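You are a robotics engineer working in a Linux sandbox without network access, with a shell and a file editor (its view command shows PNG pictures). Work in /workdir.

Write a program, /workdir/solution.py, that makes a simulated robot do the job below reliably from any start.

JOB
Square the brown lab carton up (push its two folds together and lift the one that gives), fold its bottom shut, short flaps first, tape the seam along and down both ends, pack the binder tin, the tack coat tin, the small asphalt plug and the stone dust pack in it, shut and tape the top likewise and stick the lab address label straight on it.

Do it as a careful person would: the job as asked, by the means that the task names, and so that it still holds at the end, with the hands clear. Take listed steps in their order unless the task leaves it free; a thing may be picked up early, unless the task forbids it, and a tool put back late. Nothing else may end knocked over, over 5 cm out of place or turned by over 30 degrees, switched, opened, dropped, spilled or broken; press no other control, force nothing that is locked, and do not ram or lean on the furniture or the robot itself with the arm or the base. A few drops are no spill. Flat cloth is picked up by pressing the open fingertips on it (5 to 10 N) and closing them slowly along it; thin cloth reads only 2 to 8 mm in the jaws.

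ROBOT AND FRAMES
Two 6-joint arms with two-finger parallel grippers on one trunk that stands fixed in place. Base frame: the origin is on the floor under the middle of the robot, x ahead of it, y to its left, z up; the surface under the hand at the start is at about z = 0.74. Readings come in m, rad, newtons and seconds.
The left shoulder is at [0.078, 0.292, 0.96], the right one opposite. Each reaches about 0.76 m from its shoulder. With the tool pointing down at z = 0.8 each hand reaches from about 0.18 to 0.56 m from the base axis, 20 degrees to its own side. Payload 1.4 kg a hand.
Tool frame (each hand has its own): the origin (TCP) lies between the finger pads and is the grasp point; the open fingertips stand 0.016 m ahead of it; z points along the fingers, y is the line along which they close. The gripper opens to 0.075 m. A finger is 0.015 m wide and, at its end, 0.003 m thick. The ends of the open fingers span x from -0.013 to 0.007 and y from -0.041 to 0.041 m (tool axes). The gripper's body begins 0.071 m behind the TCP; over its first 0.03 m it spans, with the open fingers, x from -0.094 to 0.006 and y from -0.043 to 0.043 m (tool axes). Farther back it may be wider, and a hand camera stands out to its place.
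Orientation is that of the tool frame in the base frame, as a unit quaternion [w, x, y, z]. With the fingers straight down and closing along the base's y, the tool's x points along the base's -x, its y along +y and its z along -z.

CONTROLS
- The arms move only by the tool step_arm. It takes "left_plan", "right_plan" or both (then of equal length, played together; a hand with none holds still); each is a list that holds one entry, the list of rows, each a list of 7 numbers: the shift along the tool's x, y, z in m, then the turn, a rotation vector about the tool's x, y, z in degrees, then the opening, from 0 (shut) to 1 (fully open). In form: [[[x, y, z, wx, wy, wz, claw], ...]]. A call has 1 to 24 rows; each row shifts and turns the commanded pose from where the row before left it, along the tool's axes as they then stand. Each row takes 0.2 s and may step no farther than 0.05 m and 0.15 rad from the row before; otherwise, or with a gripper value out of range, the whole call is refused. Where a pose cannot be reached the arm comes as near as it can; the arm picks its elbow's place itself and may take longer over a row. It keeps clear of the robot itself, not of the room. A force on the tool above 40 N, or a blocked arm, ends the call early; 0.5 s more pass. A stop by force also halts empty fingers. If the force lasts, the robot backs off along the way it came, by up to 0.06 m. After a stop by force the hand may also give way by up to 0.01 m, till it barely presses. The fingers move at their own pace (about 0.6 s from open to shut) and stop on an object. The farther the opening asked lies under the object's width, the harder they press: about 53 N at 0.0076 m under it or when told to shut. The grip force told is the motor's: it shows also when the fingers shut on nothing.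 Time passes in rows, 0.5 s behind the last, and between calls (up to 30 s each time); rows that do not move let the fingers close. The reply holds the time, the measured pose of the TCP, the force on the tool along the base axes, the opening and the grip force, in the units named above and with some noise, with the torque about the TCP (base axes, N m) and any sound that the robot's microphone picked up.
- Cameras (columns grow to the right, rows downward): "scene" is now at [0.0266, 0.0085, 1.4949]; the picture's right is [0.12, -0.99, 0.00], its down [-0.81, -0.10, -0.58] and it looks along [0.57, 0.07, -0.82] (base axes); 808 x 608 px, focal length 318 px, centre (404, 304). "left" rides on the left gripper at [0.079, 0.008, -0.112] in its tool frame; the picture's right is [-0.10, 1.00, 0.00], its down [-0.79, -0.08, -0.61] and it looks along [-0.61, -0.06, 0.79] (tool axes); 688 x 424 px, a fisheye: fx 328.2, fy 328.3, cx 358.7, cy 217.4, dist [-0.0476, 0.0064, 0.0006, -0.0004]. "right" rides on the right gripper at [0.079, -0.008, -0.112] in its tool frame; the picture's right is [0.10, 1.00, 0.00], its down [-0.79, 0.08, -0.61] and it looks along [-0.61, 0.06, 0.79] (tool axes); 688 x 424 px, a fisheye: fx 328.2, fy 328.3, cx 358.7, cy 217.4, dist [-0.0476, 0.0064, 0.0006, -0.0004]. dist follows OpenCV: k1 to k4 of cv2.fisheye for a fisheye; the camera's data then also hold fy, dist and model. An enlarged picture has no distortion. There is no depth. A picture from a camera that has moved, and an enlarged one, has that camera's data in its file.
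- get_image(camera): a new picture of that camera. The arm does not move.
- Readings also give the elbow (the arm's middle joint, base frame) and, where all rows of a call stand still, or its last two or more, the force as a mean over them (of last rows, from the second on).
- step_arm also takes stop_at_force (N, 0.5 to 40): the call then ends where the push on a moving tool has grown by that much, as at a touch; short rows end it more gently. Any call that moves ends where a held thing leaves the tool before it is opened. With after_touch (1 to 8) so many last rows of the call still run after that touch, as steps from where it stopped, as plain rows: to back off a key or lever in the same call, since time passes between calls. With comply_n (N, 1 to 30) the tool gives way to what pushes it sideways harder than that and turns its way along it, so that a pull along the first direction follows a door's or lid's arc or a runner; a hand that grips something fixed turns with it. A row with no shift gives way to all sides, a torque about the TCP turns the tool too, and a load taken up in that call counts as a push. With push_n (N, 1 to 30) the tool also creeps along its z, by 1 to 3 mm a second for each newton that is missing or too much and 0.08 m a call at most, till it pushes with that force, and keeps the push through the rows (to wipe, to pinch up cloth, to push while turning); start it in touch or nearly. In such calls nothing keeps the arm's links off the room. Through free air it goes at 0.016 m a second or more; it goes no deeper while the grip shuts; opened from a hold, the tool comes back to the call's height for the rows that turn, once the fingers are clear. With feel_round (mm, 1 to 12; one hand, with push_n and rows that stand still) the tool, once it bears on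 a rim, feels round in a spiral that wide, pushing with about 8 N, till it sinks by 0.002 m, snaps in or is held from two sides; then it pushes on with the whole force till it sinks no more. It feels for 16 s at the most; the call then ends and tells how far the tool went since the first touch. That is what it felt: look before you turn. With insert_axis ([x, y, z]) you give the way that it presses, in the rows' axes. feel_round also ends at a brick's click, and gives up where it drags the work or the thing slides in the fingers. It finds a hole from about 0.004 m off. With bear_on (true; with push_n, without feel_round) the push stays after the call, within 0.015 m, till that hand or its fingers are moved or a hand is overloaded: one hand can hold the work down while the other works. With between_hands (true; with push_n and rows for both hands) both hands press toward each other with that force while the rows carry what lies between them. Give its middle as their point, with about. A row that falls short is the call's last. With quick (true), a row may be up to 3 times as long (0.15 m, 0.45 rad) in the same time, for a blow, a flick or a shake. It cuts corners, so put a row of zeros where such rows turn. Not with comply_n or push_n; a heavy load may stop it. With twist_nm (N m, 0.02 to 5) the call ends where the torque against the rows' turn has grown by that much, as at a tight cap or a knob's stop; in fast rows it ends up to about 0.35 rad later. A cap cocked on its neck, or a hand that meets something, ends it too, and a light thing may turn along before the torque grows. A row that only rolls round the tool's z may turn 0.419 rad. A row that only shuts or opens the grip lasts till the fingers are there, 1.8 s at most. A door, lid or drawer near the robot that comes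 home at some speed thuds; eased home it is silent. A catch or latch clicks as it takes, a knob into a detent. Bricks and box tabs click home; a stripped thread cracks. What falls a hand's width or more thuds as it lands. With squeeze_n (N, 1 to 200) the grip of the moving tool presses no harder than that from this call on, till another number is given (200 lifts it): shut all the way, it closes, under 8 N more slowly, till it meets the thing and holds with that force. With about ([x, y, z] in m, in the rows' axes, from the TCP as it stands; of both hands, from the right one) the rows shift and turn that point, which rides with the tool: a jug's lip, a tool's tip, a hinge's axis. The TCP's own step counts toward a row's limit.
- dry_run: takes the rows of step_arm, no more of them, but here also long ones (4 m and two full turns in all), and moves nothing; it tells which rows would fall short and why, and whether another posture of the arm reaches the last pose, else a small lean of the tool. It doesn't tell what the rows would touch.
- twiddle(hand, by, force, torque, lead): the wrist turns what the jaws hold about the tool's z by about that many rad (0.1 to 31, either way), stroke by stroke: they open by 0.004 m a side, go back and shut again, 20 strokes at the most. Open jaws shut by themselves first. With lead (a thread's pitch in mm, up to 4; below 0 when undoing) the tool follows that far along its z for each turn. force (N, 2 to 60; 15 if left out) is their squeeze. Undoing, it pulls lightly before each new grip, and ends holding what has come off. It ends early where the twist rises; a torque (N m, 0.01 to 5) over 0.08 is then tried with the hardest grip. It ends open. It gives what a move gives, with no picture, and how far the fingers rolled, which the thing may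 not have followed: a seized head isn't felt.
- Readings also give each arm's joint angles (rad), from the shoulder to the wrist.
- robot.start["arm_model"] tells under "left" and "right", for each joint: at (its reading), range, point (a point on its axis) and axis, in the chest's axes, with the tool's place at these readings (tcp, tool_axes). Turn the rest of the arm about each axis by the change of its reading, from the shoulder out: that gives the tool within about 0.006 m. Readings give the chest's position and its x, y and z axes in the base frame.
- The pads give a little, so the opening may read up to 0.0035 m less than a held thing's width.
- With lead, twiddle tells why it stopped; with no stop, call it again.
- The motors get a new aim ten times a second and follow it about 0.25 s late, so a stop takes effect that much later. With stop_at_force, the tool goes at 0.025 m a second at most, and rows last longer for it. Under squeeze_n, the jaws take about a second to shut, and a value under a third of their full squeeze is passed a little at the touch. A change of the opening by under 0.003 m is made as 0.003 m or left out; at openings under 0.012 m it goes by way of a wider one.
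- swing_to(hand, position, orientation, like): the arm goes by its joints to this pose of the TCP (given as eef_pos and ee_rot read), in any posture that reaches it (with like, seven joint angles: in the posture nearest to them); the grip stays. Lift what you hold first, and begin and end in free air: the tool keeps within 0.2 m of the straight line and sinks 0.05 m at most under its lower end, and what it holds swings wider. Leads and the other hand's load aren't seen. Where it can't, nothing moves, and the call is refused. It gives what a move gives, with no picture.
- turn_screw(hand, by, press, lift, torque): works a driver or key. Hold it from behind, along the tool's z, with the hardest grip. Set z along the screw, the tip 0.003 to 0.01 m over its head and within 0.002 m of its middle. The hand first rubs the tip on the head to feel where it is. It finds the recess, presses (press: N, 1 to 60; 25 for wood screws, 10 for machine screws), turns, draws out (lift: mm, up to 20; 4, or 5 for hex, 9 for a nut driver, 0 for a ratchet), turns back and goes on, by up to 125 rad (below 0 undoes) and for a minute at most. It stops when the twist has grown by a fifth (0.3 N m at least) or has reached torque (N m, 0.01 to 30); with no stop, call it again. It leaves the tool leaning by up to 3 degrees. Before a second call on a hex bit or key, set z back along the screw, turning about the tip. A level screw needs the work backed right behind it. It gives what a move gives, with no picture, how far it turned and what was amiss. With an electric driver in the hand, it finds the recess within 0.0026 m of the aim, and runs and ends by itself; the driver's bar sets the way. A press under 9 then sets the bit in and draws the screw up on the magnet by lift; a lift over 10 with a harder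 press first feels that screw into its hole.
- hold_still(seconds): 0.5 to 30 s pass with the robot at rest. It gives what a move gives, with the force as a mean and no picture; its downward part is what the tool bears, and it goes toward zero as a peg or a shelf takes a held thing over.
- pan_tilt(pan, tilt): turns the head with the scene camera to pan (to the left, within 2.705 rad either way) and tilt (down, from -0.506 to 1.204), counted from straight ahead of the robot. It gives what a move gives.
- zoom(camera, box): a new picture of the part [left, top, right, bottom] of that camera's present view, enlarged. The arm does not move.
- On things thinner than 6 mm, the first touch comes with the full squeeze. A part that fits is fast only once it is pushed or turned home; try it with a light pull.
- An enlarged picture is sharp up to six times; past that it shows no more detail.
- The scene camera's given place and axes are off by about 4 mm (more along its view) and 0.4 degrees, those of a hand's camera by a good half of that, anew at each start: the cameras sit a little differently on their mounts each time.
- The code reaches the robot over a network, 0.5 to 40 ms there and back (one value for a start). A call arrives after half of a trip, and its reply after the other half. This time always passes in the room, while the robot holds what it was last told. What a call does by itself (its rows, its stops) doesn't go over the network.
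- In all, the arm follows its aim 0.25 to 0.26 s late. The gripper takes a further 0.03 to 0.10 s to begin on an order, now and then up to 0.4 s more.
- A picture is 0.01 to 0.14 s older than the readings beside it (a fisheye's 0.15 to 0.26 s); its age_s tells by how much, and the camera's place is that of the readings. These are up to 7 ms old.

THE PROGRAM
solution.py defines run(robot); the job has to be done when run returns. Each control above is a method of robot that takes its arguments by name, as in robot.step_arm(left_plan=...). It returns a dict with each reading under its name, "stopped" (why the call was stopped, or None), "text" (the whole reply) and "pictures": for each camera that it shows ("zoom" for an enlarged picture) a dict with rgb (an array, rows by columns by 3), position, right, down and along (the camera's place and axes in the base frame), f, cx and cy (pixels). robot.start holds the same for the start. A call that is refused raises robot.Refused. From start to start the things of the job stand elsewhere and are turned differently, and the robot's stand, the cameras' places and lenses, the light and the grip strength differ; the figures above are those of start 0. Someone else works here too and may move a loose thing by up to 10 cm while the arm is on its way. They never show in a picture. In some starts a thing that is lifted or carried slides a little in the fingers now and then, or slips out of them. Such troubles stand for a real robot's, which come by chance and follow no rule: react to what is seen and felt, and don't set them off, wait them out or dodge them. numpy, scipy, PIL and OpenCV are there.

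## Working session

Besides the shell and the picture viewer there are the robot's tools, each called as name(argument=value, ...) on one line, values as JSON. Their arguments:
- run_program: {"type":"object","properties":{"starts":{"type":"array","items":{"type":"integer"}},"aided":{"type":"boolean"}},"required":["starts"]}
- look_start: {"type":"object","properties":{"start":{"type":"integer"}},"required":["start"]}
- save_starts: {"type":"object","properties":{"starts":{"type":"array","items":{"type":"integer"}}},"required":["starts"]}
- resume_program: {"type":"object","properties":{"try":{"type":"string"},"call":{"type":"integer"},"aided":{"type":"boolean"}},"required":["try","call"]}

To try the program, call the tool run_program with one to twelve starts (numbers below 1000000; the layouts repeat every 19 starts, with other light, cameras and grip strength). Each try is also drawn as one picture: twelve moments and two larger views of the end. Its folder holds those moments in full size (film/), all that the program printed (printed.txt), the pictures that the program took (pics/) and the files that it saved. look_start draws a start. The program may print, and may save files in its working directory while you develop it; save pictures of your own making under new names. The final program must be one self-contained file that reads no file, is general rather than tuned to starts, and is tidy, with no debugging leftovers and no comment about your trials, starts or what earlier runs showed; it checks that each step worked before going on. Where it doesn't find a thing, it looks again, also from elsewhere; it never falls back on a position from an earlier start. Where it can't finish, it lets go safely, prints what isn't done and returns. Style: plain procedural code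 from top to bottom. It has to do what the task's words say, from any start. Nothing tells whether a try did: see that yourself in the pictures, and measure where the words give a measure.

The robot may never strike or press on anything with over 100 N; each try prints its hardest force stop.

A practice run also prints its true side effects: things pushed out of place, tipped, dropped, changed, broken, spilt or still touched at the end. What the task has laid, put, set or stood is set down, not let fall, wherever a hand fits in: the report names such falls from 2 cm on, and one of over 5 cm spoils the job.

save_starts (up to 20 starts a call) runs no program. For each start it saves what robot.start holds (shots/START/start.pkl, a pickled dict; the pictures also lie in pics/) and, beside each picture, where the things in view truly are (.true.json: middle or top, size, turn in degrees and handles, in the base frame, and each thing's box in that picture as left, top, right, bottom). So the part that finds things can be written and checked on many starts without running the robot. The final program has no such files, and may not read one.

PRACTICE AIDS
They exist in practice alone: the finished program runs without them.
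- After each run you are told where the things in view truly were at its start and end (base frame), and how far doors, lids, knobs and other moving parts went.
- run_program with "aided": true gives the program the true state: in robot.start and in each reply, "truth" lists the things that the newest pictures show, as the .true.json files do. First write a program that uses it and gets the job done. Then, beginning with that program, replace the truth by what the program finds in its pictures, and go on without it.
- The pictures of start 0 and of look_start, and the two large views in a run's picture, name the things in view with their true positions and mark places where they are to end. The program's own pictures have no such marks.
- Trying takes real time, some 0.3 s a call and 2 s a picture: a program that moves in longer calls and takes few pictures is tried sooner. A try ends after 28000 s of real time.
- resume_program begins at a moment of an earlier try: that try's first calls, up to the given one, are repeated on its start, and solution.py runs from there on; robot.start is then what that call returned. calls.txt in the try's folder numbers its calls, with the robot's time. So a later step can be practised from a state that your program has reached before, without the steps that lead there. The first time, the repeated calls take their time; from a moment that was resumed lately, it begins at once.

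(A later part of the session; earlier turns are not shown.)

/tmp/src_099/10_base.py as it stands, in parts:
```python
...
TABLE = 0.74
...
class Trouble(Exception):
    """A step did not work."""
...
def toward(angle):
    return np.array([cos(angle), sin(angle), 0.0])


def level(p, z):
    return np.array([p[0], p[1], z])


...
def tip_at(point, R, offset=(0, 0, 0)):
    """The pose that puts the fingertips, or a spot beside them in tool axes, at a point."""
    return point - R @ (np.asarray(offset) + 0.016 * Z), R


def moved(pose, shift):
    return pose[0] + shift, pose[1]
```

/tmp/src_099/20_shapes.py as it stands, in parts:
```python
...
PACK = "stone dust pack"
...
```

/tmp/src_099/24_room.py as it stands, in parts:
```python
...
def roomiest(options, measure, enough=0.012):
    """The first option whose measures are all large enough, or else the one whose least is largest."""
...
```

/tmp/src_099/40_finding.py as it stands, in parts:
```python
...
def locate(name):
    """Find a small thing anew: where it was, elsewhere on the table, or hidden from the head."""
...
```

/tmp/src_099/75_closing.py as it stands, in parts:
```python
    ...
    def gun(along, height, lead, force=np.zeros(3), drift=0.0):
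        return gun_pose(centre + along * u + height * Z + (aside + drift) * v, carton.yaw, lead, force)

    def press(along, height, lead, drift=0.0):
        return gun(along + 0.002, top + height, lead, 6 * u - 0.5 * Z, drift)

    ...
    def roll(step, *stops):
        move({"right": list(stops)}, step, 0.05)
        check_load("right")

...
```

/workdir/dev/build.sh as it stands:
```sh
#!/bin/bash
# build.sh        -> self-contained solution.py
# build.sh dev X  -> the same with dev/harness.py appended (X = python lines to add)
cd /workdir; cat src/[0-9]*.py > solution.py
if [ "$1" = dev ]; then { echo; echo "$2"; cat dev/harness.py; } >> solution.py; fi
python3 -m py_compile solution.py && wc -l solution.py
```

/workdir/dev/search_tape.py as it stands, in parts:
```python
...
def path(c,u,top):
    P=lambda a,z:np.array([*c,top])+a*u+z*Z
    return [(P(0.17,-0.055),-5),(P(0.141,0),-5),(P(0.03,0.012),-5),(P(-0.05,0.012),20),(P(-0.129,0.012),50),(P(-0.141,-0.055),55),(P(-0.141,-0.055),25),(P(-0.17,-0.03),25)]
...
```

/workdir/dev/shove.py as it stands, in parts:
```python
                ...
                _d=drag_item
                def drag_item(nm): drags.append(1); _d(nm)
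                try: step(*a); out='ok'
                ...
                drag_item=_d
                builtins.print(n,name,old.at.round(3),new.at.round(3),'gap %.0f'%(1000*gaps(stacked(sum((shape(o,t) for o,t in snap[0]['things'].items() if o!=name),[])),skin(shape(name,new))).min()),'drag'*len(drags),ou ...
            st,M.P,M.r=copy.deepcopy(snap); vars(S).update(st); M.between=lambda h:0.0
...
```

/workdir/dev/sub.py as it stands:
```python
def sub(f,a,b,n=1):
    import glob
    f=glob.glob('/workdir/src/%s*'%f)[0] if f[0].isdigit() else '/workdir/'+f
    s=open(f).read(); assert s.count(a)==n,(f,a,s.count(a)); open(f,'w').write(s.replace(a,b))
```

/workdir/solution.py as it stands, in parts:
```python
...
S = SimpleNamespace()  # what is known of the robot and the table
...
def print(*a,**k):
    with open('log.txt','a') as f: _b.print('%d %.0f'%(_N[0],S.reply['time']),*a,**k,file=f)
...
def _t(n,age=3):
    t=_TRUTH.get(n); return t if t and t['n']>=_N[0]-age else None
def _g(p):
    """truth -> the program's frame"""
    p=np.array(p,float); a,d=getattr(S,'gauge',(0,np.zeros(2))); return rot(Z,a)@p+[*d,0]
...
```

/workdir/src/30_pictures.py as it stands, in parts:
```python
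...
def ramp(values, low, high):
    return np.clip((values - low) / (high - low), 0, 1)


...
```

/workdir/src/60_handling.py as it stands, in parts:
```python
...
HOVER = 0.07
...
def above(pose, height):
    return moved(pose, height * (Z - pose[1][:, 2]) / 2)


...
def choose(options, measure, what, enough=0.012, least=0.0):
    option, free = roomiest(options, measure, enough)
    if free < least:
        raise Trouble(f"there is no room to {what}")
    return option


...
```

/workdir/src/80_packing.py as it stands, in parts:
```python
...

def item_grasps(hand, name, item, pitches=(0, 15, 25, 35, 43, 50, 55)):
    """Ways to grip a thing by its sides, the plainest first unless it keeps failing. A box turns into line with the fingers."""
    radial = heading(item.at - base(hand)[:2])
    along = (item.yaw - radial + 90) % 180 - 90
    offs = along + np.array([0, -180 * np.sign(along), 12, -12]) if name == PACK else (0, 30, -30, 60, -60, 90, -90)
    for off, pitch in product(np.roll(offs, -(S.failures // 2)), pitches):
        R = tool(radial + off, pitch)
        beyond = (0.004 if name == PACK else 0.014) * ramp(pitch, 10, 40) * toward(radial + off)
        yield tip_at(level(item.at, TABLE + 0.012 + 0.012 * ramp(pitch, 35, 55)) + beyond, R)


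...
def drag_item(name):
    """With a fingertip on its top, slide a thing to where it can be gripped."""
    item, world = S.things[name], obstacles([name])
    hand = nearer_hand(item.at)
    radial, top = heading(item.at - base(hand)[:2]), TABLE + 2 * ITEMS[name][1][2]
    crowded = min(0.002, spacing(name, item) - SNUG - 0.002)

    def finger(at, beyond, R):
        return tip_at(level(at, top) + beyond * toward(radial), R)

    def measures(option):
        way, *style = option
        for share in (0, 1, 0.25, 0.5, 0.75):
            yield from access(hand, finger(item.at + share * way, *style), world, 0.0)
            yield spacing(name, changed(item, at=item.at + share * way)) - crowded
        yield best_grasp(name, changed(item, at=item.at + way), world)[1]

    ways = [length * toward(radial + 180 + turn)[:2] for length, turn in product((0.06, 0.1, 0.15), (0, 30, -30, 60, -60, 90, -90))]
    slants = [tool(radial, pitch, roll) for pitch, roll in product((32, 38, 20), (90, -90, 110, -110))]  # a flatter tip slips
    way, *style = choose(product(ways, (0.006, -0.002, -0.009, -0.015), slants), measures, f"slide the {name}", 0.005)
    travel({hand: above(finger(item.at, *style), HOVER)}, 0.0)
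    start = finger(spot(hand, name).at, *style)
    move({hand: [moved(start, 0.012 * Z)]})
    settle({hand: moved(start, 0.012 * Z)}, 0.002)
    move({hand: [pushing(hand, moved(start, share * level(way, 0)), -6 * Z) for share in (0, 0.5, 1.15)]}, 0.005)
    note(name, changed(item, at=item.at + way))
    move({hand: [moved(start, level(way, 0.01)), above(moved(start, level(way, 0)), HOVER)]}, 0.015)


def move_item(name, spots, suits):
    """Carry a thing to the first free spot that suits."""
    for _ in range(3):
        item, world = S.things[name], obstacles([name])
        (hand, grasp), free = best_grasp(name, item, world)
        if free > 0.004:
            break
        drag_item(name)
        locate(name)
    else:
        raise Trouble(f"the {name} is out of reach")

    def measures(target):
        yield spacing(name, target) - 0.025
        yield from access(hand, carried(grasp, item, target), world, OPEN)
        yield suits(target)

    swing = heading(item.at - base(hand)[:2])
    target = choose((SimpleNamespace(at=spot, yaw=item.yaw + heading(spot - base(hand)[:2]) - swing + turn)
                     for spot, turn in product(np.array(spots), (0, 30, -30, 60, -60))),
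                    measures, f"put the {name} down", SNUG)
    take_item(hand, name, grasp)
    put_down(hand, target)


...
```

```bash
cd /workdir && python3 - <<'EOF'
import sys; sys.path.insert(0,'dev')
from sub import sub
sub('80','pitches=(0, 15, 25, 35, 43, 50, 55))','pitches=(0, 15, 25, 35, 43, 50, 55, 60))')
sub('80','''        beyond = (0.004 if name == PACK else 0.014) * ramp(pitch, 10, 40) * toward(radial + off)
        yield tip_at(level(item.at, TABLE + 0.012 + 0.012 * ramp(pitch, 35, 55)) + beyond, R)
''','''        beyond = (0.004 if name == PACK else 0.014) * np.interp(pitch, (10, 40, 55, 60), (0, 1, 1, 0.5))
        height = np.interp(pitch, (35, 55, 60), (0.012, 0.024, 0.028))
        yield tip_at(level(item.at, TABLE + height) + beyond * toward(radial + off), R)
''')
sub('80','''slide a thing to where it can be gripped."""''','''slide a thing to where it can be gripped. Tells whether there was room for that."""''')
sub('80','''    way, *style = choose(product(ways, (0.006, -0.002, -0.009, -0.015), slants), measures, f"slide the {name}", 0.005)
''','''    (way, *style), free = roomiest(product(ways, (0.006, -0.002, -0.009, -0.015), slants), measures, 0.005)
    if free < 0:
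        return False
''')
sub('80','''above(moved(start, level(way, 0)), HOVER)]}, 0.015)
''','''above(moved(start, level(way, 0)), HOVER)]}, 0.015)
    return True
''')
sub('80','''        if free > 0.004:
            break
        drag_item(name)
        locate(name)
    else:
        raise Trouble(f"the {name} is out of reach")
''','''        if free > 0.004 or not drag_item(name):
            break
        locate(name)
    else:
        raise Trouble(f"the {name} does not slide")
    if free < -0.005:
        raise Trouble(f"the {name} is out of reach")
''')
s=open('dev/shove.py').read()
s=s.replace("def drag_item(nm): drags.append(1); _d(nm)","def drag_item(nm): r=_d(nm); drags.append(1 if r else 0); return r").replace("'drag'*len(drags)","''.join('drag ' if d else 'nodrag ' for d in drags)")
open('dev/shove.py','w').write(s)
EOF
(timeout 500 python3 dev/shove.py 0 1 6 8 9 > /tmp/shove1.txt 2>&1 &  timeout 500 python3 dev/shove.py 11 12 14 15 > /tmp/shove2.txt 2>&1; wait); cat /tmp/shove1.txt /tmp/shove2.txt | grep -e FAIL -e nodrag -e Error; wc -l /tmp/shove[12].txt; sed -n '/^def tape_seam/,$p' src/75_closing.py
```

```text
0 tack coat tin [ 0.732 -0.351] [ 0.785 -0.395] gap 134 nodrag  FAIL the tack coat tin is out of reach
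1 small asphalt plug [ 0.698 -0.364] [ 0.763 -0.428] gap 195 nodrag  ok
6 tack coat tin [ 0.758 -0.34 ] [ 0.768 -0.434] gap 238 nodrag  ok
8 tack coat tin [ 0.735 -0.369] [ 0.776 -0.381] gap 160 nodrag  ok
8 tack coat tin [ 0.735 -0.369] [ 0.808 -0.302] gap 154 nodrag  FAIL the tack coat tin is out of reach
9 small asphalt plug [ 0.718 -0.337] [ 0.797 -0.317] gap 138 nodrag  FAIL the small asphalt plug is out of reach
11 tack coat tin [ 0.723 -0.347] [ 0.775 -0.336] gap 60 nodrag  ok
11 tack coat tin [ 0.723 -0.347] [ 0.773 -0.348] gap 68 nodrag  ok
11 tack coat tin [ 0.723 -0.347] [ 0.8  -0.32] gap 67 nodrag  FAIL the tack coat tin is out of reach
12 small asphalt plug [0.532 0.101] [0.546 0.019] gap 15 nodrag  ok
14 tack coat tin [ 0.63  -0.575] [ 0.706 -0.615] gap 205 nodrag  ok
15 tack coat tin [ 0.683 -0.219] [ 0.772 -0.22 ] gap 92 nodrag  ok
  100 /tmp/shove1.txt
   80 /tmp/shove2.txt
  180 total
def tape_seam():
    """Up the right wall, along the seam and down the left wall; then the tape is drawn over the blade."""
    if S.things["carton"].upper == SHUT:  # a pass that was broken off may have done it
        with suppress(Trouble):
            return check_tape()
    locate("gun")
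    bring_carton(taping_places, 0.014)
    take_gun(taping_grasp(S.things["gun"]))
    regauge_gun(on_table=True)
    lift("right")
    rest = hold_long_flaps()
    resting = S.things["carton"]
    carton = see_carton(changed(resting, upper=SHUT))
    note("carton", changed(carton, upper=resting.upper))
    centre, u, v = frame()
    top, wall = WALL / 2 + BOARD + ROLLER_RADIUS, LONG / 2 + BOARD + ROLLER_RADIUS
    aside = 0.0

    def gun(along, height, lead, force=np.zeros(3), drift=0.0):
        return gun_pose(centre + along * u + height * Z + (aside + drift) * v, carton.yaw, lead, force)

    def press(along, height, lead, drift=0.0):
        return gun(along + 0.002, top + height, lead, 6 * u - 0.5 * Z, drift)

    def reached():
        p, R = pose("right")
        return (p + R @ roller_in_hand() - centre) @ u

    def roll(step, *stops):
        move({"right": list(stops)}, step, 0.05)
        check_load("right")

    def brace(style, up=0.0, force=0.0):
        point = centre + (WALL / 2 + BOARD + up) * Z + style[0] * u + style[1] * v
        return pushing("left", tip_at(point, tool(heading(point - base("left")), 27, 103, style[2])), -force * (Z + u / 4))

    def measures(option):
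        drop, lead, *style = option
        for right in (gun(-0.152, top - 0.043, lead), gun(-0.165, top - 0.08, lead - drop)):
            yield room("right", right, obstacles(["carton"])) + 0.008
        for left, right in product((brace(style, 0, 8.8), brace(style, 0.03)),
                                   (gun(-0.157, top - 0.021, lead), press(0.004 - wall, -0.076, lead - drop))):
            yield min(between_arms({"left": left, "right": right}, loads=False), 0.4 * freedom("left", left))
        yield between_arms({"left": brace(style), "right": gun(-0.15, top - 0.021, lead)}) + 0.01

    drop, lead, *style = choose(product((0, 7, 14), (85, 92, 98), (-0.02, -0.045, 0), (-0.012, -0.035, 0.035), (-20, -10)),
                                measures, "tape the left wall", 0.025)
    halfway = choose((0.02, 0.03, 0.04, 0.05), lambda along: [between_arms(
        {"left": S.aim["left"], "right": gun(along, top, -5, -9 * Z - u)}, loads=False)], "tape the seam", -0.004, -0.012)
    travel({"right": gun(wall + 0.035, -0.014, -5)})
    regauge_gun()
    S.heard = ""
    roll(0.006, gun(wall + 0.02, -0.014, -5), gun(wall, -0.014, -5, -4 * u))
    roll(0.004, gun(wall, 0.031, -5, 0.5 * Z - 4 * u), gun(wall - 0.004, top, -5, 0.5 * Z - 1.5 * u))
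    if "rip" not in S.heard:
        raise Trouble("the tape did not stick to the carton")
    roll(0.005, gun(0.114, top + 0.005, -5, drift=0.008))  # a push makes the roller drift toward the robot
    regauge_gun()
    roll(0.005, gun(0.113, top - 0.004, -5, drift=0.01), gun(0.11, top, -5, -8 * Z, 0.01))
    roll(0.006, gun(halfway, top, -5, -9 * Z - u, 0.006))
    note("carton", carton)
    move({"left": [moved(rest, 0.01 * Z), moved(rest, 0.06 * Z - 0.05 * u)]}, 0.012)
    travel({"left": ABOVE}, 0.0)
    regauge_gun()
    roll(0.008, gun(-0.04, top, 35, -8 * Z - u))
    roll(0.008, gun(-0.105, top, 85, -6 * Z))
    roll(0.004, gun(-0.15, top - 0.003, lead, -3.5 * Z))
    roll(0.004, gun(-0.157, top - 0.021, lead))
    travel({"left": brace(style, 0.03)})
    move({"left": [brace(style), brace(style, 0, 8.8)]}, 0.008)
    regauge_gun()
    roll(0.004, gun(-0.152, top - 0.043, lead, drift=0.008))
    roll(0.004, gun(0.004 - wall, top - 0.043, lead, drift=0.008), press(0.004 - wall, -0.043, lead, 0.008))
    felt = np.clip(reached(), -wall, 0.02 - wall)
    roll(0.004, press(felt, -0.043, lead, 0.008), press(felt, -0.076, lead - drop, 0.003))
    roll(0.006, gun(-0.165, top - 0.08, lead - drop))
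    move({"left": [brace(style, 0.03)]})
    park("left")
    roll(0.012, gun(-0.175, 0.01, 35), gun(-0.17, 0.11, 22))
    roll(0.018, gun(0.1, 0.11, 0))
    regauge_gun()
    put_down("right", S.held["right"].thing)
    check_tape()
```

```bash
cd /workdir && python3 - <<'EOF'
import sys; sys.path.insert(0,'dev')
from sub import sub
sub('75','    aside = 0.0\n','')
sub('75','(aside + drift) * v','drift * v')
sub('75','''    roll(0.004, gun(-0.152, top - 0.043, lead, drift=0.008))
    roll(0.004, gun(0.004 - wall, top - 0.043, lead, drift=0.008), press(0.004 - wall, -0.043, lead, 0.008))''','''    roll(0.004, gun(-0.152, top - 0.043, lead, drift=0.006))
    roll(0.004, gun(0.004 - wall, top - 0.043, lead, drift=0.006), press(0.004 - wall, -0.043, lead, 0.006))''')
sub('75','press(felt, -0.043, lead, 0.008), press(felt, -0.076, lead - drop, 0.003))','press(felt, -0.043, lead, 0.006), press(felt, -0.076, lead - drop, 0.002))')
EOF
grep -n "label\|def " dev/mock2.py | head -40; cat dev/mockall.sh
```

```text
7:NAMES={'gun':'red tape gun','label':'lab address label'}
8:def cloud3(*a):
12:    def __init__(s,n):
18:    def reply(s,dt=0.0,**k):
22:    def mark(s,what,value):
26:    def step_arm(s,**kw):
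37:                        if name!='carton' and not(NOISE and any(f.name in('take','take_label','drag_item') for f in traceback.extract_stack()) and name!='feeder') and name not in [l.name for l in S.held.values() if l]: s.mark(h+' '+name,(gaps(stacked(shape(name,th)),pts)-rad).min())
40:                s.mark('arms'+(' L%d %s'%([x for x in fr if x.name in('tape_seam','lay_label','fold_short_flaps','fold_long_flap','carry_carton') or x is fr[1]][-1].lineno,nearest(s.P)) if d<0.003 else ''),d)
42:    def between(s,h): return 0.0
43:    def hold_still(s,seconds): return s.reply(seconds)
44:    def pan_tilt(s,pan,tilt): return s.reply(1)
45:    def swing_to(s,hand,position,orientation,like):
47:def photo(camera): S.robot.pics+=1
48:def close_up(*a): S.robot.pics+=1
49:def corrected(p,e): return p
50:def noisy():
56:def solve_errors(ref,pics): return noisy(),S.things['poster'],['left','right']*10
57:def look_round():
61:    for n in('gun','label',*ITEMS):
62:        t=T[NAMES.get(n,n)]; note(n,SimpleNamespace(at=np.array(t['centre'][:2]),yaw=t['yaw']+90*(n=='label')))
66:def nearest(P):
75:def play(paths,**k):
#!/bin/bash
cd /workdir
(python3 dev/mock2.py $@ 0 1 2 3 4 5 6 7 8 > /tmp/m1.txt 2>&1 & python3 dev/mock2.py $@ 9 10 11 12 13 14 15 16 17 18 > /tmp/m2.txt 2>&1; wait); cat /tmp/m1.txt /tmp/m2.txt | grep -v '^  *File\|^     \|^$' | cut -c1-330
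```

```bash
cd /workdir && sed -n '76,125p' dev/mock2.py | cut -c1-200
```

```text
    if '-a' in sys.argv and len(paths)==2 and any(x.name=='fold_short_flaps' for x in traceback.extract_stack()): print([round(1000*between_arms({h:p[min(k,len(p)-1)] for h,p in paths.items()})) for k
    for h,p in paths.items():
        for a in p[::2]+p[-1:]: S.robot.mark(h+' limit',0.1*freedom(h,eased(h,a))+0.004)
        if '-l' in sys.argv:
            f=[freedom(h,eased(h,a)) for a in p]; i=int(np.argmin(f))
            if f[i]<-0.02: print('  limit',h,'%.2f'%f[i],i,len(p),p[i][0],inverse(h,p[i]),[(x.name,x.lineno) for x in traceback.extract_stack() if '/src/' in x.filename][2:5])
    return _play(paths,**k)
CHECK='-q' not in sys.argv
if __name__=='__main__':
  for n in [int(a) for a in sys.argv[1:] if a.isdigit()] or range(19):
    M=Mock(n); M.n=n; M.rng=np.random.default_rng(n+100*NOISE); t0=time.process_time()
    try: run(M)
    except Exception: print(''.join(traceback.format_exc().splitlines(True)[-7:]))
    print(f"== {n}: t={M.r['time']:.0f} calls={M.calls} pics={M.pics} cpu={time.process_time()-t0:.1f}",'; '.join(f'{a} {b} {v*1000:.0f}' for (a,b),v in M.low.items() if v<0.003))
```

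```bash
cd /workdir && sed -n '47,65p' dev/mock2.py | cut -c1-260
```

```text
def photo(camera): S.robot.pics+=1
def close_up(*a): S.robot.pics+=1
def corrected(p,e): return p
def noisy():
    if not NOISE: return S.error
    g=S.robot.rng; e=dict(S.error)
    for h in SIDE: e[h]=np.r_[np.radians(g.uniform(-1,1,6)*[0.7,1.2,0.7,6,4,4.5]),g.uniform(-1,1,3)*[0.016,0.005,0.006],np.zeros(6)]
    return e
NOISE=next((int(a[2:]) for a in sys.argv if a.startswith('-n')),0)
def solve_errors(ref,pics): return noisy(),S.things['poster'],['left','right']*10
def look_round():
    park(); T=S.robot.T; t=T['brown lab carton inside']; a=t['yaw']; at=(np.array(t['top'])+0.0445*toward(a+90)+0.085*toward(a))[:2]
    front,mid=TABLES[S.robot.n]; S.table=np.array([front,front+0.7,mid-0.7,mid+0.7]); S.overview=None
    S.things={'poster':SimpleNamespace(at=np.array([front+0.46,mid]),yaw=0.0,lean=30.0),'carton':SimpleNamespace(at=at,yaw=a,stance='lying',fold=2.0,upper=(0,0,0,0),lower=(0,0,0,0))}
    for n in('gun','label',*ITEMS):
        t=T[NAMES.get(n,n)]; note(n,SimpleNamespace(at=np.array(t['centre'][:2]),yaw=t['yaw']+90*(n=='label')))
TABLES=pickle.load(open('/workdir/dev/tables.pkl','rb'))
exec(open('/workdir/dev/mock_stubs.py').read())
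import inspect
```

```bash
cd /workdir && cut -c1-220 dev/mock_stubs.py
```

```text
def survey(): park()
def seen_from_head(name,guess): S.robot.pics+=1; return changed(guess) if name in S.things else None
def aimed(*a): return None
def match(v,c,pf,start,*a): return SimpleNamespace(share=1,numbers=start)
def spot(hand,name): S.robot.pics+=1; return S.things[name]
def see_carton(*g):
    S.robot.pics+=1; c=g[0] if g else S.things['carton']
    if NOISE and not getattr(c,'shaken',None)==tuple(c.at): c=changed(c,at=c.at+S.robot.rng.uniform(-0.008,0.008,2),yaw=c.yaw+S.robot.rng.uniform(-2.2,2.2)); c.shaken=tuple(c.at)
    return note('carton',c)
def regauge_gun(*a,**k): S.robot.pics+=1
def taped(*a): return True
_pb=press_between
def press_between(poses,force): _pb(poses,0 if force<14 else force)
_clasp=clasp
def check_load(hand): pass
_take=take
def take(hand,name,grasp,opening,size,*a):
    S.robot.between=lambda h: size if h==hand else 0.0
    _take(hand,name,grasp,opening,size,*a)
_put=put_down
def put_down(hand,t): _put(hand,t); S.robot.between=lambda h:0.0
_Trouble=Trouble
SOFT=('missed','not between','did not stick','not cut','far enough')
import re as _re
def soften(fname):
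    import inspect
    src=inspect.getsource(globals()[fname])
    for w in SOFT: src=_re.sub(r'raise Trouble\(f?"[^"]*%s[^"]*"\)'%w,'pass',src)
    exec(compile(src,'/src/'+fname,'exec'),globals())
for n_ in('break_folds','carry_carton','tape_seam','fold_short_flaps'): soften(n_)
_choose=choose
def choose(options,measure,what,enough=0.012,least=0.0):
    o,free=roomiest(options,measure,enough)
    if free<min(enough,0.008) or VERB or 'left wall' in what and NOISE: print('   choose',what,round(free*1000),brief(o) if VERB or 'left wall' in what else '')
    if free<least: raise Trouble('no room to '+what)
    return o
VERB='-v' in sys.argv
def brief(o):
    if isinstance(o,SimpleNamespace): return '(%.2f %.2f %.0f)'%(*o.at[:2],o.yaw)
    if isinstance(o,np.ndarray): return str(o.round(3)) if o.ndim==1 else 'z'+str(o[:,2].round(2))
    if isinstance(o,(tuple,list)): return '['+' '.join(map(brief,o))+']'
    return str(o)
def attempt(step,*a):
    t=time.process_time(); t0=S.reply['time']; step(*a)
    if VERB: print(step.__name__,*a,'cpu %.1f sim %.0f'%(time.process_time()-t,S.reply['time']-t0))
    return True
STEPS=[(w,globals()[f.__name__],*a) for w,f,*a in STEPS]
_lower=lower
def lower(hand,goal,opening): _lower(hand,goal,opening); S.robot.between=lambda h:0.0
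def burden(hand,q): return np.zeros(6)
```

```bash
cd /workdir && sed -i 's/SimpleNamespace(share=1,numbers=start)/SimpleNamespace(share=1,score=1,numbers=start)/' dev/mock_stubs.py && dev/mockall.sh -q | cut -c1-200 | head -70
```

```text
   choose put the binder tin down 7 
   choose put the stone dust pack down 6 
== 0: t=1235 calls=522 pics=121 cpu=14.9 
   choose put the stone dust pack down 5 
== 1: t=1203 calls=508 pics=120 cpu=12.8 
== 2: t=1225 calls=528 pics=120 cpu=12.3 
== 3: t=1189 calls=502 pics=118 cpu=12.7 
== 4: t=1196 calls=504 pics=118 cpu=12.5 
== 5: t=1166 calls=489 pics=115 cpu=11.8 
   choose put the binder tin down 8 
   choose put the stone dust pack down 6 
   choose put the small asphalt plug down 8 
== 6: t=1195 calls=502 pics=118 cpu=17.2 
   choose put the stone dust pack down 7 
== 7: t=1227 calls=516 pics=119 cpu=16.8 
== 8: t=1257 calls=535 pics=122 cpu=14.4 
   choose put the binder tin down 8 
   choose put the stone dust pack down 7 
== 9: t=1190 calls=501 pics=118 cpu=14.7 
== 10: t=1206 calls=515 pics=119 cpu=11.4 
   choose put the stone dust pack down 7 
== 11: t=1187 calls=500 pics=118 cpu=17.7 
== 12: t=1227 calls=525 pics=121 cpu=13.2 
== 13: t=1211 calls=516 pics=119 cpu=11.9 
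   choose carry the carton 6 
   choose carry the carton 5 
== 14: t=1233 calls=524 pics=120 cpu=16.7 
   choose put the stone dust pack down 7 
== 15: t=1212 calls=510 pics=120 cpu=18.6 
   choose put the binder tin down 8 
== 16: t=1190 calls=503 pics=118 cpu=13.9 
   choose put the stone dust pack down 7 
   choose carry the carton 6 
== 17: t=1190 calls=492 pics=116 cpu=15.1 
== 18: t=1194 calls=503 pics=117 cpu=11.8 
```

```bash
cd /workdir && cat > dev/labellog.py <<'EOF'
_rl=regauge_label
def regauge_label(middle,u):
    try: return _rl(middle,u)
    finally:
        m=max(_MS[-3:],key=lambda m:m.score); t=_t('lab address label',1)
        print('  label gauge',S.held['left'].style,'fit',m.numbers,'share %.2f vis %.2f'%(m.share,m.visible),t and (_g(t['centre']),t['yaw'],t['tilt']))
EOF
dev/build.sh dev "LAST=21" && cat dev/roller.py dev/labellog.py >> solution.py && python3 -m py_compile solution.py
```

```text
2461 solution.py
```

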